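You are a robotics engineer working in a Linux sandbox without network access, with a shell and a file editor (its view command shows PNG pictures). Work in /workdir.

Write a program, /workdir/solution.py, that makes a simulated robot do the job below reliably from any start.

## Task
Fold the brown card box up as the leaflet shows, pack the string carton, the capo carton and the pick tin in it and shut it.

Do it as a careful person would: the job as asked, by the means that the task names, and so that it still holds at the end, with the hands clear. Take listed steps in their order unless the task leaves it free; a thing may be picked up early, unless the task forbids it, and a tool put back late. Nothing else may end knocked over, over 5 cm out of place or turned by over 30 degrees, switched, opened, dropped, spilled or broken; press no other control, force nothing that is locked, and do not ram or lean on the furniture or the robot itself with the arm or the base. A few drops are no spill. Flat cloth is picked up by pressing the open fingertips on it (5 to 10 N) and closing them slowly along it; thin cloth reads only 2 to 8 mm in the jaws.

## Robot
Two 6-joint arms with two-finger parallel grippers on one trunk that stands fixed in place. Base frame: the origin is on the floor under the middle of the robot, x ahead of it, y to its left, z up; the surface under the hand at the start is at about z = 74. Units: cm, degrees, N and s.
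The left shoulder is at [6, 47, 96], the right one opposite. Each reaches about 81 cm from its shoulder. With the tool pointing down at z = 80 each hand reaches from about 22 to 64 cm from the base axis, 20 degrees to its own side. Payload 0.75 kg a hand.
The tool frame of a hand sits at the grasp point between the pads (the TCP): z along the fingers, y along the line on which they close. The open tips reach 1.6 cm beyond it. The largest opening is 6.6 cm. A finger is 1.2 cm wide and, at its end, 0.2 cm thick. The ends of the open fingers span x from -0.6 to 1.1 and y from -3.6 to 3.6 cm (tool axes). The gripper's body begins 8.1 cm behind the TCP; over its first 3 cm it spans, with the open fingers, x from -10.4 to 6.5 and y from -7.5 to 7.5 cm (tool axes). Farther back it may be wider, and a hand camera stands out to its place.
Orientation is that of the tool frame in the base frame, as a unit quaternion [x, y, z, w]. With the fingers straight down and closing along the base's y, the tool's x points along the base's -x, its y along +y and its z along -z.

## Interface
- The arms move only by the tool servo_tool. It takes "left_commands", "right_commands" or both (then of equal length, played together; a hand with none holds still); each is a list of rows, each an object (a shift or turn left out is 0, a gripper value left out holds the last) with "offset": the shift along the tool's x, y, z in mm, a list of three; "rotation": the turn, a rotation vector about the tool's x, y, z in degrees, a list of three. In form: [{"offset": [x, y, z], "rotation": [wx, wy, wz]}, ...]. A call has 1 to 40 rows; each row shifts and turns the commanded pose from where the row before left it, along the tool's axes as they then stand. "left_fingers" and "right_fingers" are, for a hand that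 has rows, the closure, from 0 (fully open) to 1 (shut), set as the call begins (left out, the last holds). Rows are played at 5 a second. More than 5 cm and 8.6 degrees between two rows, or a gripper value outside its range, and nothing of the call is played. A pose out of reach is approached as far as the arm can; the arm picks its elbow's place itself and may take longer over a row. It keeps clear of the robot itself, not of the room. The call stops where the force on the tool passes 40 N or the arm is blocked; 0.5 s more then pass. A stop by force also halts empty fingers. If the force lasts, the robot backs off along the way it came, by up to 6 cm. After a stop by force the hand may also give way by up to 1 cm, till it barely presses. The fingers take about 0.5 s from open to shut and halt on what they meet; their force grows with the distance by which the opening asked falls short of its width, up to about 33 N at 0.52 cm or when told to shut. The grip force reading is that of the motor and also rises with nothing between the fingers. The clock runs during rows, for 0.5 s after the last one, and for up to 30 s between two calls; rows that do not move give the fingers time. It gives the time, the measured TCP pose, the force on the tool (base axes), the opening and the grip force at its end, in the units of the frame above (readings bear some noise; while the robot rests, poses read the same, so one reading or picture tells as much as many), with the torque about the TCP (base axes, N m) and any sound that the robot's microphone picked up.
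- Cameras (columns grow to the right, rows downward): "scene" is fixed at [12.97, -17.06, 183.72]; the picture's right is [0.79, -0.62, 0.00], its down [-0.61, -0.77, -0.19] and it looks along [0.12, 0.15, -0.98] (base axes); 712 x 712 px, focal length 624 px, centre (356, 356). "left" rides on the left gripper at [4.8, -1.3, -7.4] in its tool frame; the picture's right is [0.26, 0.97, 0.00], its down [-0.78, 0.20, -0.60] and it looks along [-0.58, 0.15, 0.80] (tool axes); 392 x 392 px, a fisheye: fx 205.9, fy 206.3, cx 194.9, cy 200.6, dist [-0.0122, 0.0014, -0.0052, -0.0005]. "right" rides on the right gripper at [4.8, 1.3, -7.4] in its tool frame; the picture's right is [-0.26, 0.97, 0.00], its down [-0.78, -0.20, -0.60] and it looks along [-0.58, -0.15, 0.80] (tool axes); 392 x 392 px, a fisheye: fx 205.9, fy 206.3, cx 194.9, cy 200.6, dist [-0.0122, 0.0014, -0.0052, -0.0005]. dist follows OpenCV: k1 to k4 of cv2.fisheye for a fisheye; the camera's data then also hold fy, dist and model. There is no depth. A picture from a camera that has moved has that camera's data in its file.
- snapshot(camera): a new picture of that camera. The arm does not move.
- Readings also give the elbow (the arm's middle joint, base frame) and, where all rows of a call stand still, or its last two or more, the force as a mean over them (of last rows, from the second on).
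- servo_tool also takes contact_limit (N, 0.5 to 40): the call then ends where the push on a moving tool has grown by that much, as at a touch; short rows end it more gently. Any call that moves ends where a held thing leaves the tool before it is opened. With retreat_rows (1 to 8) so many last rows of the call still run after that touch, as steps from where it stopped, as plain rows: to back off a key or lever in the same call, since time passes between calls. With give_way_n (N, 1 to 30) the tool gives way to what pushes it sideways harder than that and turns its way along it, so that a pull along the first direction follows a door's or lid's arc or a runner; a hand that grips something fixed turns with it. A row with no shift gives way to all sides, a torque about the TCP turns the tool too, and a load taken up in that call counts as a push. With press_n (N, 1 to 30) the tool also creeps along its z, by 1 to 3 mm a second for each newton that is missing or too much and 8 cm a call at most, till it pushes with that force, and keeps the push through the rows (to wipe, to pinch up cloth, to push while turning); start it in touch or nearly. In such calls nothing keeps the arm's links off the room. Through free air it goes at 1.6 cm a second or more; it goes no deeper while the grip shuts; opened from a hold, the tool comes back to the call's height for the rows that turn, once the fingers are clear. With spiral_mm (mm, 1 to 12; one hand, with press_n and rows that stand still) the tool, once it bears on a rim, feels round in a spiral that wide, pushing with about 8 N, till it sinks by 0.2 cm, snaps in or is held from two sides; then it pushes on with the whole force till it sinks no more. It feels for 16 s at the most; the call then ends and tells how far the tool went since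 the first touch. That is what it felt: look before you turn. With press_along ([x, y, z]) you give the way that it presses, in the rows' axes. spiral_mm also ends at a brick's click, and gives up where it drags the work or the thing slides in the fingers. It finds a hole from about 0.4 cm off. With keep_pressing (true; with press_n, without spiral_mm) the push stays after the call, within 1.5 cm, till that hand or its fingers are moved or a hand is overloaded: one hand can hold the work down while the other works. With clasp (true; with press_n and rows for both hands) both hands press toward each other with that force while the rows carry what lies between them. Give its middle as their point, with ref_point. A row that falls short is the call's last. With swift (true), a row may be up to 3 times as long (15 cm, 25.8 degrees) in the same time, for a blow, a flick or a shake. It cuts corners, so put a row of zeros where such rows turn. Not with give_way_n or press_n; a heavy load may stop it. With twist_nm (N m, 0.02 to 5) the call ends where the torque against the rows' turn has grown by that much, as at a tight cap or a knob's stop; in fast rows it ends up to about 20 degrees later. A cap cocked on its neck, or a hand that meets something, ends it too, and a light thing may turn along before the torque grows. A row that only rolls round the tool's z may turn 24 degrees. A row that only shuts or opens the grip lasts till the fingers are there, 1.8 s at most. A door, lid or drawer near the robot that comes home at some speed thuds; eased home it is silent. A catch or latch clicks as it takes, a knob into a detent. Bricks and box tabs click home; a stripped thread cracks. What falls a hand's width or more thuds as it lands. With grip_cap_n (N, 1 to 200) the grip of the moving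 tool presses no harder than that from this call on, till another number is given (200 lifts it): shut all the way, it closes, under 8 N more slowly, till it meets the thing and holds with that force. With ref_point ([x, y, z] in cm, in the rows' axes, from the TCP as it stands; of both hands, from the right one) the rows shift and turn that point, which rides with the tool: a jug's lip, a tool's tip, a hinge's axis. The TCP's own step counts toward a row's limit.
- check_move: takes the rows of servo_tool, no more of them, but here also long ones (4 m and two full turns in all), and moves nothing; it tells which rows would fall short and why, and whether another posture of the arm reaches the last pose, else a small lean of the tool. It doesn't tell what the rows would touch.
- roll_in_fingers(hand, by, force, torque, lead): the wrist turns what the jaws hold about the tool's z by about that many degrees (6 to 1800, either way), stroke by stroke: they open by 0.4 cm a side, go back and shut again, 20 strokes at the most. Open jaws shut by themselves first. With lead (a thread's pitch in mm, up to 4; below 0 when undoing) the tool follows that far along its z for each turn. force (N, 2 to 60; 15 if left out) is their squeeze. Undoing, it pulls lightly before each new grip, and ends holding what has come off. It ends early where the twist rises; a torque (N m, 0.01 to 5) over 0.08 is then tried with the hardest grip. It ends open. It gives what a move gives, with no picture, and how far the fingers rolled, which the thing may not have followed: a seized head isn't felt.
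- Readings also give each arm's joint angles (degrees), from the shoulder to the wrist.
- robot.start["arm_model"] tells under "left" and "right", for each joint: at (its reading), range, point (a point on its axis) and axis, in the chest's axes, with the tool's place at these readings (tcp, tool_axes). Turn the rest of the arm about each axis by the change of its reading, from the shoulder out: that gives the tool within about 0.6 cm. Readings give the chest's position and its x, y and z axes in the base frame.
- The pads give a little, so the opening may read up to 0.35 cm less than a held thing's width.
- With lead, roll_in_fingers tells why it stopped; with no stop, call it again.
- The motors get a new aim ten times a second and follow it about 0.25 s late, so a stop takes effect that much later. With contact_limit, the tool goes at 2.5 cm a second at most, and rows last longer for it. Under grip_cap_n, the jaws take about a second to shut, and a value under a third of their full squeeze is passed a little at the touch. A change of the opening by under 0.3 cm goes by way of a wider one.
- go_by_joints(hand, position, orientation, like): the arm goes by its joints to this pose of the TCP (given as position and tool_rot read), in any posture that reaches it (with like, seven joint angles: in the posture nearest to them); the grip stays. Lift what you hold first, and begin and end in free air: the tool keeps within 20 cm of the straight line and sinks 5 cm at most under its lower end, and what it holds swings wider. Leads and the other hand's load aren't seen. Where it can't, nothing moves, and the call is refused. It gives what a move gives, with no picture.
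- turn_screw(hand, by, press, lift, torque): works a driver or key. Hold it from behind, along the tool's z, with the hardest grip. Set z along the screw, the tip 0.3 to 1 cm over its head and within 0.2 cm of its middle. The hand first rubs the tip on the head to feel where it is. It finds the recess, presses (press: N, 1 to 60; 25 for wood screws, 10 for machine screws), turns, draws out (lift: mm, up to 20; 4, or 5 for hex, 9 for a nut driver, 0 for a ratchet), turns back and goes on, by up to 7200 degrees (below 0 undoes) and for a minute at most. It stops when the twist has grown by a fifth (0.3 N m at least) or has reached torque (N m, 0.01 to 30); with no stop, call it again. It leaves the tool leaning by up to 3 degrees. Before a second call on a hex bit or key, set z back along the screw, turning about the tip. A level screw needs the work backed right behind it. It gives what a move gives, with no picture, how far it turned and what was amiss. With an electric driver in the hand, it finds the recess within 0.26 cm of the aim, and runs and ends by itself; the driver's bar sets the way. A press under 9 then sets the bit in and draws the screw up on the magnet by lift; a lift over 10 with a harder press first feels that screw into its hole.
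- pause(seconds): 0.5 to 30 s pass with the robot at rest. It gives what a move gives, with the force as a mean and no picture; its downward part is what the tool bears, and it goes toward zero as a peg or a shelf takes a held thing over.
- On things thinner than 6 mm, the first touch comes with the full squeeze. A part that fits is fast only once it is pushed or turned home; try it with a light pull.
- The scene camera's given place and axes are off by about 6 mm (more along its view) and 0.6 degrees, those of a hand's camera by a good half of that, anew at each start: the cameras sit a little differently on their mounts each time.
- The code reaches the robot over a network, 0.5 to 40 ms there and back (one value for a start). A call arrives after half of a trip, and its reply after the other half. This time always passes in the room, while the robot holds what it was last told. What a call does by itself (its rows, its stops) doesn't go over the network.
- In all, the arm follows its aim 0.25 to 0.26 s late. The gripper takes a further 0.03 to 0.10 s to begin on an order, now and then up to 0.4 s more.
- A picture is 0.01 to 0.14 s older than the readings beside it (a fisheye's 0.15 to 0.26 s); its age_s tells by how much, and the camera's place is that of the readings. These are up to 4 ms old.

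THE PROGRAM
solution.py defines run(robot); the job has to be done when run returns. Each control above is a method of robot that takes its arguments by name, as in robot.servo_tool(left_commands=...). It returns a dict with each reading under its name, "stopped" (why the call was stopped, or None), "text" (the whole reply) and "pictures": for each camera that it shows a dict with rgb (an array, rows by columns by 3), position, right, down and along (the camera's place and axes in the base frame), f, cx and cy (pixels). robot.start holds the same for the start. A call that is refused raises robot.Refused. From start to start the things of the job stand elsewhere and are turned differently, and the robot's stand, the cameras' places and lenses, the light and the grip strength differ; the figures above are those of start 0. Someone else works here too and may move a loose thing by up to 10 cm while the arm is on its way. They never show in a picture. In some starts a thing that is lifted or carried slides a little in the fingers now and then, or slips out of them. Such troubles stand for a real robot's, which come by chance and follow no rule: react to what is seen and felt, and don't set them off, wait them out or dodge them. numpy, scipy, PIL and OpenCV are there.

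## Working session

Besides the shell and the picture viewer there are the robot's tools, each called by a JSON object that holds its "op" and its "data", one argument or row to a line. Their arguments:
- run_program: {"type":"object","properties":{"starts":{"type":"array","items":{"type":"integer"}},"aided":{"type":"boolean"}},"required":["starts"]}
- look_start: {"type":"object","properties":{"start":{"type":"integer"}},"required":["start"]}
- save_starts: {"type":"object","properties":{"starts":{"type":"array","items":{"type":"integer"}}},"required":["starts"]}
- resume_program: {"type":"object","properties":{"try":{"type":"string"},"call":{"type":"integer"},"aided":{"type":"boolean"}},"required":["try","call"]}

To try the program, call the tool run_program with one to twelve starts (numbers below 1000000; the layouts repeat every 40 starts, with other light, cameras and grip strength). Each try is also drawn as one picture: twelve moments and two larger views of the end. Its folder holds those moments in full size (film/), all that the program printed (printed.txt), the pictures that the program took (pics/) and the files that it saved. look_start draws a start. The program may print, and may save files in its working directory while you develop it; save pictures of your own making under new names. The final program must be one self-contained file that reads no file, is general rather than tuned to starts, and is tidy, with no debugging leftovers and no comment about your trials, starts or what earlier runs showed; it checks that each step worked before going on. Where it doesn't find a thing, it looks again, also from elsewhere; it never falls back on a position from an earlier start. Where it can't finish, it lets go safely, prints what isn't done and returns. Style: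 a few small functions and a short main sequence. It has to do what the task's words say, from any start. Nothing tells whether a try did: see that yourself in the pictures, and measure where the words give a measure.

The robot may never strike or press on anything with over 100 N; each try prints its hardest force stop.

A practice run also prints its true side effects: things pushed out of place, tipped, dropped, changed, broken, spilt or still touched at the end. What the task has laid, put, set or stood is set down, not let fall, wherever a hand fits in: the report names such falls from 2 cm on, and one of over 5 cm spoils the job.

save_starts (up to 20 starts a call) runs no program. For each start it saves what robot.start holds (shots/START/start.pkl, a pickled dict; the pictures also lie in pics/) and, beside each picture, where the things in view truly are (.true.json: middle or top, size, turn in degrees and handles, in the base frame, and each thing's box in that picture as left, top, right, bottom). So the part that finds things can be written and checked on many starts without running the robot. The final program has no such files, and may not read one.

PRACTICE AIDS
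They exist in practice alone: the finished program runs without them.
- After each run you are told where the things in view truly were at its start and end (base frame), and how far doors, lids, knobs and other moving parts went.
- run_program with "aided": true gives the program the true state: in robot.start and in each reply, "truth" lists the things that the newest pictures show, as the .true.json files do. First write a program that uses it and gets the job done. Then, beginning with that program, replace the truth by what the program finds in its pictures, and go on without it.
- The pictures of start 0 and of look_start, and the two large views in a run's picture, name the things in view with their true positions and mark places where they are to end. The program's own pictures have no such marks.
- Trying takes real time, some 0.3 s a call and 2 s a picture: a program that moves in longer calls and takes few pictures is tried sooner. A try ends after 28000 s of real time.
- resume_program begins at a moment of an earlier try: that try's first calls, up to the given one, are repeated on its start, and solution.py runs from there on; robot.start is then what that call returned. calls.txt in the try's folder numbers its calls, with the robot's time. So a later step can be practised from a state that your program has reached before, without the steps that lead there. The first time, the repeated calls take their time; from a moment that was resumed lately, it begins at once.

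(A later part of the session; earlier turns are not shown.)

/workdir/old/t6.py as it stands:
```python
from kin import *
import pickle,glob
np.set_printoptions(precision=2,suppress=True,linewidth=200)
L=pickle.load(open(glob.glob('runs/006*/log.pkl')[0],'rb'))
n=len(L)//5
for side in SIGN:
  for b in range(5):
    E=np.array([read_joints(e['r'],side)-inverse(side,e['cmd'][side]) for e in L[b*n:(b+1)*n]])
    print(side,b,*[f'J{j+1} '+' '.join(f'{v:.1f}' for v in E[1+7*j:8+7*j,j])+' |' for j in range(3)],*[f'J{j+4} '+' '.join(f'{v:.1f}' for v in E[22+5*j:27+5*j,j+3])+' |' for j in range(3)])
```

```bash
cd /workdir && cat cal.py dev.py acts.py
```

```text
class Unfinished(Exception):
    pass


def lying(x, y, yaw):
    return frame(rz(yaw), [x, y, TABLE + CARD / 2])


def place(B):
    return np.array([*B[:2, 3], np.degrees(np.arctan2(B[1, 0], B[0, 0]))])


def spot_blank(cam, C):
    return max((fit_blank(cam, np.linalg.inv(C) @ B, (20, 12, 6, 4, 3) if cam.get("model") else (8, 5, 3))
                for B in blank_guesses(cam, C)), key=lambda fit: len(fit[1][0]))


def own(arm, x, y, z, facing=180, lean=(0, 0)):
    """A pose given for the left arm, mirrored for the right."""
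    return hand(frame(np.diag([1, SIGN[arm.side], 1])), (x, y, z), cs(facing), lean)


def rest(arm):
    return own(arm, 30, 27, 98)


def solve_arms(B, views, touches, trust=1.0):
    """Fits each arm's joint offsets, shoulder and camera mount, and the blank's place, to views of it and touches on it."""
    def errors(v):
        out = [(v[:3] - place(B)) / trust]
        for arm, w in zip(views, v[3:].reshape(-1, 15)):
            arm.offset, arm.shift, arm.mount = w[:6], w[6:9], arm.drawn_mount @ nudge(w[9:])
            out += [misfit(cam, np.linalg.inv(arm.true_pose(q) @ arm.mount) @ lying(*v[:3]), *edges) / 4 for q, cam, edges in views[arm]]
            out += [[(apply(arm.true_pose(q), TIP)[2] - TABLE - CARD) / 0.04 for q in touches[arm]], w / np.repeat([2.5, 2.5, 0.3, 0.5, 0.5], 3)]
        return np.concatenate(out)
    best = least_squares(errors, np.r_[place(B), np.zeros(15 * len(views))]).x
    errors(best)
    for arm in views:
        arm.aim = arm.true_pose(arm.goal)
    return lying(*best[:3])


VIEWS = [(31, 12, 92, 180, (0, 0)), (36, 24, 86, 110, (0, 0)), (38, 12, 88, 70, (0, 25)), (42, 12, 90, 10, (10, 0)),
         (36, -2, 90, 100, (0, 25)), (36, -4, 90, 250, (0, 10)), (38, 8, 88, 200, (0, -22)), (32, 4, 86, 170, (-15, 15))]


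def calibrate(rig, B):
    views, touches, first = {arm: [] for arm in rig.arms.values()}, {arm: [] for arm in rig.arms.values()}, B
    for arm in views:
        rig.swing(arm, rest(arm))
    for arm in views:
        for view in VIEWS:
            rig.move({arm: [own(arm, *view)]}, pace=4.5, wait=2)
            cam = rig.snapshot(arm.side)
            X, edges = fit_blank(cam, np.linalg.inv(arm.pose @ arm.mount) @ B)
            if len(edges[0]) < 100:
                X, edges = max((X, edges), spot_blank(cam, arm.pose @ arm.mount), key=lambda fit: len(fit[1][0]))
            if len(edges[0]) >= 100:
                views[arm].append((arm.joints, cam, edges))
                B = solve_arms(first, views, touches)
        rig.move({arm: [rest(arm)]}, pace=4.5)
    for arm in views:
        for spot in ((0,0),(5,-6),(-4,12)):
            T = hand(B, (*spot, 0.14), B[:2, :2].T @ (-1, 0), B[:2, :2].T @ (0, 10 * SIGN[arm.side]))
            if apply(T,TIP)[0]<28 or np.hypot(T[0,3]-6,T[1,3]-47*SIGN[arm.side])>62: continue
            rig.move({arm: [shifted(T, 6 * UP), shifted(T, 1.5 * UP)]}, grip={arm: 1})
            rig.move({arm: [(shifted(T, -0.1 * UP), -3 * UP)]}, pace=0.5, wait=1)
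            log('touch', apply(arm.pose, TIP), arm.force)
            touches[arm].append(arm.joints)
            rig.move({arm: [shifted(T, 6 * UP)]})
        rig.move({arm: [rest(arm)]}, pace=4.5, grip={arm: 0})
    return solve_arms(first, views, touches, TRUST)


TRUST = 1.0

import pickle
np.set_printoptions(precision=2,suppress=True,linewidth=200)
def log(*a):
    with open('log.txt','a') as f: print(*a,file=f)
OFF={'left':np.array([0.5,-0.86,1.07,-0.57,-1.91,-0.53]),'right':np.array([0.65,0.19,-0.08,-1.05,-1.04,3.29])}
SHORT={'right side':'side+','left side':'side-','right front ear':'fear+','left front ear':'fear-','right back ear':'bear+','left back ear':'bear-','front wall':'front','wall top':'top','inner wall':'inner','back wall':'back','lid':'lid','lid flap':'flap','right lid wing':'wing+','left lid wing':'wing-'}
class Dev(Rig):
    def __init__(s,robot,state=None):
        if state: robot.start['pictures']={k:dict(position=[0,0,0],right=[1,0,0],down=[0,1,0],along=[0,0,1]) for k in SIGN}
        Rig.__init__(s,robot);s.n=0;s.ang={};s.things={};s.last={};s.note(robot.start)
        for k,a in s.arms.items():
            if state: a.__dict__.update(state[k])
        if state: s.n=state['n'];s.ang={**state['ang'],**s.ang}
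        s.L,s.R=s.arms['left'],s.arms['right']
    def take(s,r):
        Rig.take(s,r);s.n+=1;s.note(r)
        for l in r['text'].split('\n'):
            if any(w in l for w in ('stopped','reach','sound','hear','click','clear','left the')): log('  !',s.n,l[:170])
        for k,a in s.arms.items():
            q=read_joints(r,k)
            if (abs(q[4])<14 or abs(q[3])>125) and s.last.get(k)!=round(q[4]): log('  ! wrist',k,q);s.last[k]=round(q[4])
    def note(s,r):
        for t in r.get('truth',[]):
            n=t['name'][15:];s.things[t['name']]=t
            if n in SHORT: s.ang[SHORT[n]]=t['now']
            if t['name']=='brown card box': s.B=frame(rz(t['yaw']),[*t['centre'][:2],74.14]);s.box=(t['centre'],t['yaw'],t['tilt'])
        try:
            d=np.array(s.things['brown card box front wall']['pivot'])-s.things['brown card box back wall']['pivot'];y=np.degrees(np.arctan2(d[1],d[0]))+90
            if abs((y-s.box[1]+180)%360-180)<0.9: s.B[:3,:3]=rz(y)
        except KeyError: pass
    def show(s,tag,*arms):
        o=f'{s.n} {tag}: '
        for a in arms:
            T=np.linalg.inv(s.B)@a.pose
            tips=[apply(T,TIP+[0,e*a.width/2,0]) for e in ((1,-1) if a.width>1 else (0,))]
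            o+=f"{a.side[0]} {' '.join(map(str,tips))} e{s.B[:3,:3].T@(a.pose[:3,3]-a.aim[:3,3])} F{(s.B[:3,:3].T@a.force).round().astype(int)} "
        d={k:round(v) for k,v in s.ang.items() if abs(v-s.last.get(k,0))>1};s.last.update({k:s.ang[k] for k in d})
        b=(*s.box[0][:2],s.box[1],s.box[2] or '');log(o.replace('  ',' ').replace('[ ','['),*(b if b!=s.last.get('b') else ()),d or '');s.last['b']=b
    def snapshot(s,c): return s.snap(c)
    def snap(s,c='scene'):
        r=s.robot.snapshot(camera=c);s.n+=1;s.note(r);return r['pictures'][c]
    def mark(s,name):
        pickle.dump({'n':s.n,'ang':s.ang,**{k:a.__dict__ for k,a in s.arms.items()}},open(name+'.pkl','wb'));log('MARK',name,s.n,{k:round(v) for k,v in s.ang.items() if abs(v)>1})


def closure(width):
    return float(np.clip(1 - width / (2 * JAW), 0, 1))


def tips(T, width=2 * JAW):
    return apply(T, [TIP + [0, e * width / 2, 0] for e in (1, -1)])


def travel(rig, goals, height=8, grip=None):
    def over(T):
        return shifted(T, max(0, TABLE + height - tips(T)[:, 2].min()) * UP)
    rig.move({arm: [over(arm.aim), over(T), T] for arm, T in goals.items()}, grip=grip)


def press(rig, goals, force):
    rig.move({arm: [(T, -3 * UP)] for arm, T in goals.items()}, pace=0.4, wait=1)
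    for arm in goals:
        arm.stay()
    rig.move({arm: [(arm.aim, -force * UP)] for arm in goals})


def rise(rig, *arms, by=2):
    for arm in arms:
        arm.stay()
    rig.move({arm: [shifted(arm.aim, by * UP)] for arm in arms}, pace=1)


def hold(rig, arm, B, spot, lean=25, force=18, height=CARD/2):
    """Pins the card to the table with shut fingertips, the hand leaning to its own side."""
    T = hand(B, (*spot, height), (1, 0), (0, lean))
    travel(rig, {arm: shifted(T, UP)}, grip={arm: 1}); rig.settle(arm)
    press(rig, {arm: T}, force)
    rig.show('hold',arm)


def crease(B, point, out):
    """A frame on a crease: x points out along the flat panel, z up."""
    return B @ frame(rz(np.degrees(np.arctan2(out[1], out[0]))), [*point, 0])


def stance(arm, H, u, h, roll=0, finger=0, tilt=0):
    """The jaws across the crease H, with the point `finger` out from their middle at (u, h)."""
    way = np.sign(H[:2, 1] @ [-1, SIGN[arm.side]])
    return hand(H, (u, 0, h), (0, way), (-roll, way * tilt), (finger, 0))


def prise(rig, arm, H, length, inset=0.35, squeeze=14, roll=38, down=18, back=5):
    """Pinches a panel between its rim and a fingertip pressed on its crease, and rolls it up about that tip."""
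    half = min(JAW, (length + inset + 0.7) / 2)
    lean = np.degrees(0.31 / (length + inset))
    out, T = H[:3, 0], stance(arm, H, -inset, CARD / 2, -lean, -half)
    rig.move({arm: [shifted(T, 0.8 * UP)]}, pace=1.5, grip={arm: closure(2 * half)}, grip_cap_n=8)
    rig.settle(arm)
    press(rig, {arm: T}, 12)
    rig.move({arm: [(arm.aim, arm.push)]}, wait=6, grip={arm: closure(length - 1.2)})
    rig.show(f'shut w{arm.width}',arm)
    arm.stay()
    half, push = arm.width / 2, -down * UP - back * out
    u, _, h = apply(np.linalg.inv(H) @ arm.pose, TIP) - half * np.array([1, 0, -cs(lean)[1]])
    rig.move({arm: [(arm.aim, push)]})
    rig.move({arm: [(arm.aim, push)] * 3 + [(stance(arm, H, u, h, a, -half), push) for a in np.linspace(0, roll, 6)]}, pace=0.8, wait=15, grip_cap_n=squeeze)
    rig.show(f'rolled w{arm.width}',arm)
    held, half = rig.reading[arm.side + "_finger_force"] > 2, arm.width / 2
    rig.move({arm: [(arm.aim, -5 * UP)]}, grip={arm: closure(arm.width + 0.5)})
    rig.move({arm: [stance(arm, H, u - 0.3, h + 1, roll, -half)]}, pace=1)
    rig.move({arm: [stance(arm, H, length - 5.9, h + 1.2, a, -JAW) for a in (roll / 2, 0)]}, pace=1.5, grip={arm: 0})
    rig.show(f'rest {held}',arm)
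    return held


def fold_over(rig, arm, H, length, angle, seconds, tilt=25, stiff=0.04, roll=0):
    """Pushes a raised panel round its crease with the outer finger and holds it there till the card has set."""
    def at(a, back=0):
        c, s = cs(a)
        r = length - 1.1
        u, h = (length * c + 0.14 * s - 0.25 * c, max(0.6, length * s - 1.1 - 0.3 * c)) if a < 90 else (r * c + 0.14 * s, r * s - 0.14 * c)
        return stance(arm, H, u + back, h, roll, JAW, tilt), (back == 0) * stiff * a * H[:3, :3] @ [-s, 0, c]
    rig.move({arm: [at(0, 0.8), at(0)]}, pace=0.8, grip={arm: 0})
    for aa in ((15,25,35,45),(60,75,90),[a for a in (105,120,135,150) if a<angle]+[angle]):
        rig.move({arm: [at(a) for a in aa]}, pace=0.7);rig.show(f'fold {aa[-1]}',arm)
    rig.move({arm: [(arm.aim, arm.push)]}, wait=int(5 * seconds));rig.show('held',arm)
    rig.move({arm: [at(a, 0.01) for a in (150, 135, 120, 105, 90) if a<angle] + [at(90, 1.5), shifted(at(90, 1.5)[0], 3 * UP)]}, pace=1.5)


def lift_panel(rig, arm, hinge, out, length):
    travel(rig,{arm:stance(arm,crease(rig.B,hinge,out),length-2.9,7)})
    for _ in range(3):
        rig.snap()
        H=crease(rig.B,hinge,out)
        rig.move({arm:[stance(arm,H,length-2.9,2.5)]},grip={arm:0})
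        if prise(rig, arm, H, length): return True
```

```bash
cd /workdir && cat acts2.py e25.py e26.py build.py L
```

```text
def ear_grip(B, name, angle, side=86, r=4.3, h=3.2):
    s, e = (1 if name[-1] == "+" else -1), (1 if name[0] == "b" else -1)
    F = B @ panel_frames({"side" + name[-1]: side, name: angle})[name]
    way = np.sign(s * B[0, 0])
    R = tool(F[:3, :3] @ [-s, 0, 0], F[:3, :3] @ [0, e * way, 0])
    return frame(R, apply(F, (s * (9.65 + h), e * (8.31 + r), 0)) - R @ TIP)
def fold_ear(rig,arm,B,name,angle=150,seconds=6):
    travel(rig,{arm:ear_grip(B,name,0)},grip={arm:0});rig.settle(arm);rig.show('at',arm)
    rig.move({arm:[arm.aim]},grip={arm:1},grip_cap_n=20,wait=4);rig.show(f'gripped {arm.width}',arm)
    for aa in ((15,30,45),(60,75,90),(105,120,135,angle)):
        rig.move({arm:[ear_grip(B,name,a) for a in aa]},pace=1.5);rig.show(f'ear {aa[-1]} w{arm.width}',arm)
    rig.move({arm:[arm.aim]},wait=int(seconds*5));rig.show('held',arm)
    rig.move({arm:[ear_grip(B,name,a) for a in (135,120,105,90)]},pace=1.5)
    rig.move({arm:[arm.aim,arm.aim,shifted(arm.aim,4*UP)]},grip={arm:closure(2.5)},grip_cap_n=200);rig.show('let go',arm)
def drag(g,arm,d,force=10):
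    d=np.array([*d,0.]);T=arm.aim
    g.move({arm:[(T,-force*UP),(shifted(T,d),-force*UP+unit(d)*0.4*force)]},pace=0.5);arm.stay();g.move({arm:[(arm.aim,-force*UP)]});g.snap();g.show('dragged',arm)

def close_front(rig,arm,B):
    H=crease(B,(-5,-8.65),(0,-1))
    def at(u,h,lean,finger=0,push=(0,0)): return stance(arm,H,u,h,-lean,finger),H[:3,:3]@[push[0],0,push[1]]
    def go(tag,P,w=None,**k):
        ok=rig.move({arm:P},grip=None if w is None else {arm:closure(w)},**{'pace':0.8,**k});rig.show(f'{tag} w{arm.width} f{rig.reading[arm.side+"_finger_force"]}',arm)
    go('ready',[at(13,3,20),at(13,0.5,45)],0,pace=2)
    go('under',[at(10.8,0.4,45)])
    for r,a in ((10.3,12),(9.7,28),(9.0,45),(8.6,65)): go(f'arc {a}',[at(r*cs(a)[0],r*cs(a)[1],45,0,(-2*cs(a)[1],2*cs(a)[0]))])
    go('lean',[at(3.7,7.9,60,0,(-2,0))])
    for w in (2.5,5): go('open',[at(3.7,7.9,60,-w/2,(-2,0))],w,pace=2)
    go('push',[at(3,4.1,60,2.5,(-2,0))])
    go('push',[at(0.45,4.2,60,2.5,(-3,0))],wait=5)
    for l,h in ((45,4.2),(30,4.1),(18,3.8),(10,3.2)): go(f'roll {l}',[at(0.4,h,l,2.5,(-3,-2))])
    go('down',[at(0.4,2.2,5,2.5,(-3,-2))])
    go('shut',[at(0.3,1.8,0,0.45,(-2,0))],0,pace=0.45,wait=8,grip_cap_n=20)
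    arm.stay();go('ease',[(arm.aim,-2*UP)],0,wait=2,grip_cap_n=9)
    R=rig.R;rise(rig,R,by=7);rig.snap();rig.mark('clamped')
    B=rig.B
    def top(u,h,f=0): return hand(B,(7,-8.65+u,h),(0,1),(0,25)),-f*UP
    rig.move({R:[top(9,9),top(0.45,6.8)]},pace=2);rig.settle(R);rig.show('over',R)
    for f in (3,8,14,20):
        rig.move({R:[top(0.45,5.5,f)]},pace=0.4,wait=2);rig.snap();rig.show(f'press {f}',R);log(rig.ang['top'],rig.ang['inner'])
    rise(rig,R);rig.move({R:[top(12,12)]})
    rig.move({arm:[arm.aim]},grip={arm:closure(3)},wait=3)
    rise(rig,arm,by=6);rig.snap();rig.show('up',arm)

def carry_box(g,L,goal):
    B=g.B;G=hand(B,(0,-8.32,2.5),(1,0))
    travel(g,{L:shifted(G,4*UP)},grip={L:closure(3.5)});g.settle(L)
    g.move({L:[G]},pace=1.5);g.move({L:[G]},grip={L:1},grip_cap_n=20,wait=5);g.show(f'grip {L.width}',L)
    L.stay();g.move({L:[shifted(goal@np.linalg.inv(B)@L.aim,0.1*UP)]},pace=1);g.settle(L)
    g.move({L:[L.aim]},grip={L:closure(3)},wait=3);rise(g,L,by=5);g.snap();g.show('carried',L)

def pack(g,arm,name,spot,facing):
    g.snap();t=g.things[name];log(t)
    y=t['yaw']+90*(name=='pick tin')*0
    own_f=(SIGN[arm.side]*y-90)%180+90 if name!='pick tin' else 180
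    T=hand(np.eye(4),(*t['centre'][:2],TABLE+0.35),cs(SIGN[arm.side]*own_f))
    travel(g,{arm:shifted(T,3*UP)},grip={arm:0});g.settle(arm);g.move({arm:[T]},pace=1.5)
    g.move({arm:[T]},grip={arm:1},grip_cap_n=15,wait=5);w=arm.width;g.show(f'grip {w}',arm)
    U=hand(g.B,(*spot,0.14+0.4),facing)
    travel(g,{arm:shifted(U,7*UP)},height=9);g.settle(arm);g.move({arm:[U]},pace=1.2,wait=2);g.show(f'down {arm.width}',arm)
    g.move({arm:[U]},grip={arm:closure(w+0.7)},wait=3);rise(g,arm,by=8);g.snap();log(np.linalg.inv(g.B)@[*g.things[name]['centre'],1],g.things[name]['yaw'])

def shut_lid(g,L,R):
    B=g.B
    T=hand(B,(0,-8.45,5.5),(0,-1),(0,-35));travel(g,{L:shifted(T,UP)},grip={L:1});g.settle(L);press(g,{L:T},8);g.snap();g.show('hold',L)
    B=g.B
    def lid(back,l): return B@panel_frames({'back':back,'lid':l})['lid']
    def wing(back,l,up=0): return hand(lid(back,l),(-9.2,24,2.2+up),(0,1),(0,35))
    travel(g,{R:wing(0,0,4)},grip={R:closure(4)});g.settle(R);g.move({R:[wing(0,0)]},pace=1.5);g.move({R:[R.aim]},grip={R:1},grip_cap_n=15,wait=5);g.show('wing',R)
    for a in (20,40,60): g.move({R:[wing(b,b/6) for b in (a-15,a-10,a-5,a)]},pace=1.5);g.snap();g.show(f'lift {a}',R)
    g.move({R:[R.aim]},wait=15)
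    g.move({R:[wing(b,b/6) for b in (50,40,30,22)]},pace=2)
    g.move({R:[R.aim]},grip={R:closure(2.5)},wait=2);g.move({R:[wing(22,4,6)]});g.snap();g.show('let go',R)
    g.move({R:[hand(B,(0,36,18),(1,0),(0,30)),hand(B,(0,34,1.2),(1,0),(0,50))]},grip={R:1});g.snap();g.show('behind',R);g.mark('behind')
    push_lid(g,L,R)
def push_lid(g,L,R):
    B=g.B
    def at(back,l,d,f=0): return hand(B,apply(panel_frames({'back':back,'lid':l})['lid'],(0,13.96+d,-0.3)),(1,0),(0,50)),-f*UP
    for w in ((3,1,14.5),(20,10,14.5),(35,22,14),(50,35,11),(62,48,8),(75,58,6),(85,68,6),(88,76,6),(89,82,6),(90,87,6),(90,91,6,3)):
        g.move({R:[at(*w)]},pace=1);g.snap();g.show(f'push {w}',R)
    g.move({R:[(R.aim,R.push)]},wait=40);g.snap();g.show('held',R)
    rise(g,R,by=6);g.snap();g.show('free',R);rise(g,L,by=3);g.move({L:[rest(L)],R:[rest(R)]},wait=30);g.snap();g.show('end')
def run(robot):
    g=Dev(robot,STATE);L,R=g.L,g.R;g.snap();g.show('start',L,R)
    carry_box(g,L,lying(39,10,180));travel(g,{L:rest(L)})
    h,o,Ln,tilt,roll,a=((9.2,25.5),(1,0),4.58,25,0,125)
    lift_panel(g,R,h,o,Ln);rise(g,R,by=4)
    travel(g,{R:hand(g.B,(4,30,10),(0,1),(0,20))})
    hold(g,L,g.B,(0,16),lean=-38);g.snap()
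    H=crease(g.B,h,o)
    travel(g,{R:stance(R,H,Ln+0.8,1.5,roll,JAW,tilt)},grip={R:0});g.snap()
    fold_over(g,R,crease(g.B,h,o),Ln,a,5,tilt,0.03,roll);g.snap();g.show('done',R)
    rise(g,L);travel(g,{R:rest(R)})
    carry_box(g,L,lying(35,2,180));travel(g,{L:rest(L)})
    pack(g,R,'string carton',(-3.3,3.0),(1,0))
    pack(g,R,'capo carton',(-3.3,-3.1),(1,0));travel(g,{R:rest(R)})
    pack(g,L,'pick tin',(5,0),(1,0));travel(g,{L:rest(L)})
    g.swing(R,rest(R));g.swing(L,rest(L));g.snap()
    g.mark('packed')
def run(robot):
    g=Dev(robot,STATE);L,R=g.L,g.R;g.snap();g.show('start',L,R)
    shut_lid(g,L,R)
import sys,glob,pickle
# build.py exp.py [run mark]
s=''.join(open(f).read() for f in ('kin.py','model.py','rig.py','see.py','cal.py','dev.py','acts.py','acts2.py',sys.argv[1]))
st='None'
if len(sys.argv)>2:
    d=glob.glob(f'runs/{sys.argv[2]}*')[0];b=open(f'{d}/{sys.argv[3]}.pkl','rb').read();st=f'pickle.loads({b!r})';print(d,'call',pickle.loads(b)['n'])
open('solution.py','w').write(s+f'\nSTATE={st}\n')
#!/bin/bash
cat $(ls -d runs/* | tail -1)/log.txt | cut -c1-220
```

```bash
cd /workdir && cat see.py vt.py sheet.py t6.py; cat runs/043*/log.txt | cut -c1-200; cat runs/042*/log.txt | cut -c1-200 | head -40; ls runs/043*/ runs/043*/film
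```

```text
def outline_points(step=0.5):
    """Points and outward normals along the flat blank's rim."""
    shapes = [np.float32(panel[3]) for panel in PANELS.values()]
    points, normals = [], []
    for shape in shapes:
        for a, b in zip(shape, np.roll(shape, -1, 0)):
            n = unit([b[1] - a[1], a[0] - b[0]])
            n *= np.sign(n @ (a - shape.mean(0)))
            count = int(np.linalg.norm(b - a) / step)
            for p in a + np.outer((np.arange(count) + 0.5) / max(count, 1), b - a):
                if all(cv2.pointPolygonTest(s, tuple(map(float, p + 0.6 * n)), False) < 0 for s in shapes):
                    points.append([*p, 0]), normals.append([*n, 0])
    return np.array(points), np.array(normals)


RIM, RIM_NORMALS = outline_points()


def brownness(cam):
    rgb = cv2.GaussianBlur(cam["rgb"].astype(np.float32), (0, 0), 0.7)
    return rgb[..., 0] - rgb[..., 2] + 0.25 * rgb[..., 0]


def in_picture(cam, uv):
    size = cam["rgb"].shape[0]
    inside = (uv > 3).all(-1) & (uv < size - 4).all(-1)
    return inside & (np.linalg.norm(uv - size / 2, axis=-1) < 0.53 * size) if cam.get("model") else inside


def table_map(cam, C, image, cell, z=TABLE):
    """The image as seen from above, rows along x and columns along y, and where it is known."""
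    x, y = np.meshgrid(np.arange(0, 80, cell), np.arange(-70, 70, cell), indexing="ij")
    p = apply(np.linalg.inv(C), np.stack([x, y, np.full_like(x, z)], -1))
    uv = pixels(cam, p)
    return sample(image, uv), in_picture(cam, uv) & (p[..., 2] > 0.2 * np.linalg.norm(p, axis=-1))


def blank_guesses(cam, C, cell=0.5):
    """The two best places of the flat blank's shape on the table, half a turn apart."""
    top, known = table_map(cam, C, brownness(cam), cell)
    top = cv2.GaussianBlur(top, (0, 0), 0.7 / cell)
    known = cv2.erode(np.uint8(known), np.ones((7, 7)))
    slope = np.stack(np.gradient(top, cell), -1)
    slope *= (known / (np.linalg.norm(slope, axis=-1) + 8))[..., None]
    half, found = int(40 / cell), []
    for yaw in range(0, 360, 3):
        kernel = np.zeros((2 * half + 1, 2 * half + 1, 2), np.float32)
        at = np.round(RIM @ rz(yaw).T / cell).astype(int) + half
        np.add.at(kernel, (at[:, 0], at[:, 1]), -(RIM_NORMALS @ rz(yaw).T)[:, :2])
        score = sum(cv2.filter2D(np.float32(slope[..., k]), -1, kernel[..., k], borderType=cv2.BORDER_CONSTANT) for k in (0, 1))
        i, j = np.unravel_index(score.argmax(), score.shape)
        found.append((score.max() / len(RIM), yaw, i * cell, j * cell - 70))
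    best = max(found)
    other = max(f for f in found if abs((f[1] - best[1]) % 360 - 180) < 20)
    return [frame(rz(yaw), [x, y, TABLE + CARD / 2]) for _, yaw, x, y in (best, other)]


def find_edges(cam, image, X, points, normals, reach):
    """For each rim point, the strongest step down in the image across the rim, within reach pixels."""
    uv = pixels(cam, apply(X, points))
    along = pixels(cam, apply(X, points + 0.05 * np.cross(UP, normals))) - uv
    across = along[:, ::-1] * [1, -1] / np.linalg.norm(along, axis=1)[:, None]
    across *= np.sign(np.sum(across * (pixels(cam, apply(X, points + 0.05 * normals)) - uv), 1))[:, None]
    steps = np.arange(-reach, reach + 0.1, 0.25)
    profile = sample(image, uv[:, None] + across[:, None] * steps[None, :, None])
    drop = profile[:, :-8] - profile[:, 8:]
    edge = uv + across * steps[4:-4][drop.argmax(1)][:, None]
    ok = (drop.max(1) > 15) & in_picture(cam, uv) & in_picture(cam, edge)
    return points[ok], edge[ok], across[ok]


def misfit(cam, X, points, edge, across):
    return np.sum((pixels(cam, apply(X, points)) - edge) * across, 1)


def fit_blank(cam, X, reaches=(20, 12, 6, 4, 3)):
    """Refines the flat blank's pose X in the camera's frame; gives the pose and the edges that agree with it."""
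    image = brownness(cam)
    for reach in reaches:
        facing = np.sum((np.linalg.inv(X)[:3, 3] - RIM) * RIM_NORMALS, 1) > 0
        edges = find_edges(cam, image, X, RIM + np.outer(0.5 - facing, CARD * UP), RIM_NORMALS, reach)
        fit = least_squares(lambda v: np.r_[misfit(cam, nudge(v) @ X, *edges), v[:3] / 10, v[3:]],
                            np.zeros(6), loss="cauchy", f_scale=reach / 6)
        X = nudge(fit.x) @ X
    return X, [e[np.abs(fit.fun[:-6]) < 0.8] for e in edges]
import json,pickle,numpy as np,cv2
def truth(s):
    T={}
    for c in ['scene','left','right']:
        d=json.load(open(f'shots/{s}/pics/000_{c}.true.json'))
        for t in d['things']: T[t['name']]=t
    return T
def start(s): return pickle.load(open(f'shots/{s}/start.pkl','rb'))
def project(cam,P):
    d=np.asarray(P,float)-np.asarray(cam['position'])
    x=d@np.asarray(cam['right']);y=d@np.asarray(cam['down']);z=d@np.asarray(cam['along'])
    if cam.get('model')=='fisheye':
        r=np.hypot(x,y)+1e-9;th=np.arctan2(r,z);k=cam['dist']
        td=th*(1+k[0]*th**2+k[1]*th**4+k[2]*th**6+k[3]*th**8)
        return np.stack([cam['cx']+cam['f']*td*x/r,cam['cy']+cam['fy']*td*y/r],-1)
    return np.stack([cam['cx']+cam['f']*x/z,cam['cy']+cam['f']*y/z],-1)
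def ortho(cam,c,yaw,w,h,res,z=74.3):
    a=np.radians(yaw);u,v=np.meshgrid(np.arange(-w/2,w/2,res),np.arange(-h/2,h/2,res))
    # picture right = box +y ; picture down = box +x
    X=c[0]+v*np.cos(a)-u*np.sin(a);Y=c[1]+v*np.sin(a)+u*np.cos(a)
    p=project(cam,np.stack([X,Y,np.full_like(X,z)],-1)).astype(np.float32)
    return cv2.remap(cam['rgb'],p[...,0],p[...,1],cv2.INTER_CUBIC)
import sys,glob,cv2,numpy as np,os
# usage: sheet.py [run] pattern cols crop(x0,y0,x1,y1 or -) scale
run,pat,cols,crop,sc=sys.argv[1:6]
if run=='-': run=sorted(glob.glob('runs/*'))[-1]
else: run=glob.glob(f'runs/{run}*')[0]
fs=[f for f in sorted(glob.glob(f'{run}/{pat}.png')) if '/000_' not in f]
if len(sys.argv)>6: fs=eval('fs'+sys.argv[6])
ims=[]
for f in fs:
    im=cv2.imread(f)
    if crop!='-' and im.shape[0]>400: x0,y0,x1,y1=map(int,crop.split(','));im=im[y0:y1,x0:x1]
    im=cv2.resize(im,None,fx=float(sc),fy=float(sc),interpolation=cv2.INTER_AREA if float(sc)<1 else cv2.INTER_CUBIC)
    if ims and im.shape!=ims[0].shape:
        k=min(ims[0].shape[0]/im.shape[0],ims[0].shape[1]/im.shape[1]);t=cv2.resize(im,None,fx=k,fy=k)[:ims[0].shape[0],:ims[0].shape[1]];im=np.zeros_like(ims[0]);im[:t.shape[0],:t.shape[1]]=t
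    cv2.putText(im,os.path.basename(f)[:-4],(4,16),0,0.55,(0,255,255),2);ims.append(im)
c=int(cols)
while len(ims)%c: ims.append(np.zeros_like(ims[0]))
cv2.imwrite('v/a.png',np.vstack([np.hstack(ims[i:i+c]) for i in range(0,len(ims),c)]))
from scipy.optimize import least_squares
for f in ('kin.py','model.py','rig.py','see.py'): exec(open(f).read())
from vt import truth,start
import time
np.set_printoptions(precision=1,suppress=True,linewidth=200)
print(len(RIM))
for s in range(40):
    S=start(s);t=truth(s)['brown card box'];o=f"{s} {t['centre'][:2]} {t['yaw']:.0f} {t['centre'][2]} "
    for c in ('scene','left','right'):
        cam=S['pictures'][c];C=camera_pose(cam);t0=time.time()
        G=blank_guesses(cam,C);F=[fit_blank(cam,np.linalg.inv(C)@B,(20,12,6,4,3) if c!='scene' else (8,5,3)) for B in G]
        k=int(len(F[1][1][0])>len(F[0][1][0]));B=C@F[k][0]
        e=B[:2,3]-t['centre'][:2];a=(np.degrees(np.arctan2(B[1,0],B[0,0]))-t['yaw']+180)%360-180
        o+=f"| {'**' if np.linalg.norm(e)>5 or abs(a)>10 else ''}{e[0]:.1f},{e[1]:.1f},{a:.0f} n{len(F[k][1][0])}/{len(F[1-k][1][0])} "
    print(o)
print(time.time()-t0, S['chest position'] if 'chest position' in S else S.keys())
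466 start: l [5.04 -27.68 24.05] [5.04 -21.93 24.08] e[0.05 0.08 0.21] F[2 -2 0] r [5.09 26.7 23.52] [5.08 31.33 23.56] e[0.07 -0.1 -0.32] F[0 -2 -3]  35.0 2.1 -180.0  {'front': 90, 'side+': 89, 'top'
470 hold: l [0.15 -8.55 5.54] e[0.  -0.  -0.01] F[6 -7 18]  35.0 2.0 180.0  
476 wing: r [-9.21 23.85 2.12] e[-0.01 -0.05 -0.08] F[5 2 4]  35.0 1.9 180.0  {'wing-': 90}
478 lift 20: r [-9.43 22.05 7.44] e[-0.11 0.22 -0.37] F[7 5 -1]  {'back': 16, 'lid': 7, 'wing-': 89}
480 lift 40: r [-9.26 18.12 12.2 ] e[-0.17 0.21 -0.02] F[7 8 -1]  35.1 1.9 -180.0 1 {'back': 37, 'lid': 9}
482 lift 60: r [-9.3 14.07 14.31] e[0.6  2.04 -0.47] F[1 6 1]  34.7 1.7 178.0  {'back': 51, 'lid': 13, 'wing-': 92}
487 let go: r [-7.68 18.44 13.8 ] [-10.2  18.47 13.78] e[-0.16 -0.34 0.03] F[-2 0 -4]  35.2 1.7 -179.0  {'back': 18, 'lid': -1, 'wing-': 88}
489 behind: r [0.62 33.61 1.09] e[0.03 -0.09 -0.1 ] F[4 -1 3]  
MARK behind 489 {'front': 90, 'side+': 89, 'top': 77, 'fear+': 90, 'back': 18, 'side-': 89, 'inner': 102, 'fear-': 90, 'wing+': 68, 'bear+': 90, 'flap': 96, 'wing-': 88, 'bear-': 88}
491 push (3, 1, 14.5): r [-0.06 28.33 0.87] e[-0.05 -0.11 -0.11] F[4 1 3]  
493 push (20, 10, 14.5): r [0.03 26.19 8.83] e[0.03 -0.16 0.02] F[1 1 -4]  {'back': 30, 'lid': 1}
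495 push (35, 22, 14): r [-0.21 20.87 14.45] e[-0.21 -0.01 -0.17] F[0 1 -6]  {'back': 47, 'lid': 6}
497 push (50, 35, 11): r [-0.25 13.45 14.94] e[-0.24 0.13 -0.06] F[4 5 2]  {'back': 66, 'lid': 9}
499 push (62, 48, 8): r [-0.37 8.66 12.37] e[-0.36 -0.03 0.06] F[4 5 3]  {'back': 85, 'bear-': 89}
501 push (75, 58, 6): r [-0.54 6.15 10.06] e[-0.51 0.02 0.33] F[3 5 6]  {'back': 90, 'lid': 27}
503 push (85, 68, 6): r [-0.53 5.03 9.29] e[-1.24 0.69 1. ] F[8 18 16]  35.8 2.2 -178.0  {'fear+': 91, 'lid': 41, 'wing+': 67, 'bear+': 95, 'bear-': 95}
505 push (88, 76, 6): r [-0.64 4.86 9.26] e[-1.78 1.03 1.98] F[14 27 26]  36.2 2.5 -176.0  {'wing+': 64, 'bear+': 113, 'bear-': 113}
  ! 506 stopped in row 1 (right hand): the force on the tool passed its limit at 40 N (the readings are from after the stop); the commanded pose is now the measured one
507 push (89, 82, 6): r [-0.6  4.97 9.33] e[0. 0. 0.] F[0 1 2]  36.5 2.7 -176.0  {'wing+': 62}
509 push (90, 87, 6): r [-0.6  4.82 9.21] e[-2.64 0.89 3.23] F[13 24 29]  37.0 3.2 -175.0  {'lid': 42, 'wing+': 59, 'bear+': 118, 'bear-': 118}
  ! 510 stopped in row 1 (right hand): the force on the tool passed its limit at 41 N (the readings are from after the stop); the commanded pose is now the measured one
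511 push (90, 91, 6, 3): r [-0.64 4.91 9.23] e[0. 0. 0.] F[3 3 2]  37.0 3.3 -175.0  {'wing+': 57, 'bear+': 115, 'bear-': 115}
514 held: r [-0.55 4.91 9.26] e[0.  0.  0.04] F[2 2 2]  37.1 3.3 -175.0  {'lid': 43, 'bear+': 101, 'bear-': 101}
516 free: r [-0.7  4.95 14.99] e[-0.15 0.04 -0.27] F[-1 -1 -5]  {'back': 83, 'lid': 31}
520 end:  37.0 3.3 -176.0  {'back': 45, 'lid': 22, 'bear+': 90, 'bear-': 90}
367 start: l [14.27 -20.25 23.97] e[0.09 0.07 0.11] F[5 -3 -2] r [1.43 28.85 23.54] [-0.17 35.24 23.57] e[-0.17 0.04 -0.31] F[0 0 -3]  38.7 3.8 166.0  {'front': 90, 'side+': 89, 'top': 79, 'fear+': 90
370 grip 0.84: l [-0.13 -8.46 2.54] e[-0.08 0.07 0.04] F[-2 0 6]  38.6 3.6 166.0  {'inner': 102}
374 carried: l [-0.08 -10.12  7.42] [-0.1 -7.14 7.42] e[-0.08 -0.06 -0.15] F[0 1 -5]  39.0 9.6 180.0  {'top': 78}
384 shut w4.19: r [13.56 25.77 -0.15] [9.37 25.72 0.1 ] e[0.26 0.01 -0.03] F[3 2 20]  38.8 9.5 179.0  
386 rolled w4.16: r [12.46 25.81 2.79] [9.18 25.75 0.24] e[-0.2  0.18 0.12] F[9 5 26]  {'wing+': 41}
389 rest True: r [14.33 25.59 1.24] [7.73 25.53 1.22] e[0.24 -0.07 -0.08] F[-4 -5 -5]  38.9 9.6 179.0  {'wing+': 18}
396 hold: l [0.2 15.88 0.12] e[-0.05 0.07 -0.07] F[9 -9 25]  39.0 9.4 179.0  
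401 fold 45: r [13.1 25.3 1.8] [6.5 25.2  1.73] e[0.72 -0.16 -0.16] F[4 0 -4]  39.0 9.3 179.0  {'wing+': 34}
402 fold 90: r [10.11 24.97 3.55] [3.51 25.  3.54] e[0.38 -0.35 0.07] F[10 4 3]  39.1 9.3 180.0  {'wing+': 82}
403 fold 125: r [8.01 25.  3.14] [1.41 25.05 3.14] e[0.3 -0.32 0.21] F[7 1 5]  {'wing+': 116}
404 held: r [7.85 25.  3.06] [1.25 25.07 3.06] e[0.14 -0.32 0.13] F[6 2 5]  {'wing+': 119}
406 done: r [11.18 25.35 6.6 ] [4.58 25.45 6.61] e[-0.05 0.08 0.12] F[0 0 -5]  {'wing+': 68}
412 grip 0.85: l [0.08 -8.46 2.37] e[0.09 -0.24 -0.13] F[2 -1 5]  39.0 9.8 180.0  
417 carried: l [0.33 -9.93 7.4 ] [0.3 -6.98 7.37] e[0.16 0.1 -0.01] F[0 0 -5]  35.0 2.1 -180.0  
{'name': 'string carton', 'centre': [36.6, -40.9, 74.8], 'size': [9.5, 5.0, 1.7], 'yaw': -72.0, 'tilt': 0, 'foot_top_z': [74.0, 75.7]}
425 grip 4.9: r [-3.72 42.44 0.02] [0.96 43.9  0.04] e[0.22 0.16 -0.18] F[0 0 5]  
430 down 4.9: r [-3.39 0.51 0.52] [-3.4  5.41 0.55] e[-0.1 -0.05 -0.01] F[4 6 1]  
[-3.2   3.    0.96  1.  ] 0.0
{'name': 'capo carton', 'centre': [51.5, -27.7, 74.8], 'size': [8.5, 4.0, 1.7], 'yaw': -42.0, 'tilt': 0, 'foot_top_z': [74.0, 75.7]}
440 grip 3.94: r [-17.57 28.21  0.5 ] [-14.94 31.15  0.51] e[0.24 -0.12 0.29] F[2 0 4]  {'bear-': 88}
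  ! 445 right hand out of reach, approached as far as the arm can: row 4 (row 4: joint 2 at its end (1 is at the shoulder); short by 1.1 cm and 0.0 degrees)
445 down 3.94: r [-2.75 -3.93 4.43] [-2.74 0.01 4.46] e[0. 0. 0.] F[5 10 7]  
  ! 446 right hand out of reach, approached as far as the arm can: row 1 (row 1: joint 2 at its end (1 is at the shoulder); short by 0.9 cm and 0.0 degrees)
[-2.9  -1.8   0.96  1.  ] 0.0
{'name': 'pick tin', 'centre': [30.6, 34.7, 74.8], 'size': [5.2, 5.2, 1.7], 'yaw': -61.0, 'tilt': 0, 'foot_top_z': [74.0, 75.7]}
454 grip 5.07: l [4.48 -35.33  0.26] [4.46 -30.26  0.26] e[0.07 -0.2  0.05] F[-2 1 7]  
458 down 5.07: l [4.8 -2.42 0.51] [4.82 2.65 0.53] e[-0.18 0.11 -0.02] F[0 1 6]  
[4.8  0.3  0.96 1.  ] -61.0
MARK packed 465 {'front': 90, 'side+': 89, 'top': 77, 'fear+': 90, 'side-': 89, 'inner': 102, 'fear-': 90, 'wing+': 68, 'bear+': 90, 'flap': 97, 'wing-': 88, 'bear-': 88}
runs/043_start32/:
behind.pkl
calls.txt
film
film.png
log.txt
pics
printed.txt
solution.py

runs/043_start32/film:
00_680s.png
01_760s.png
02_847s.png
03_854s.png
04_872s.png
05_886s.png
06_892s.png
07_896s.png
08_900s.png
09_902s.png
10_915s.png
11_926s.png
```

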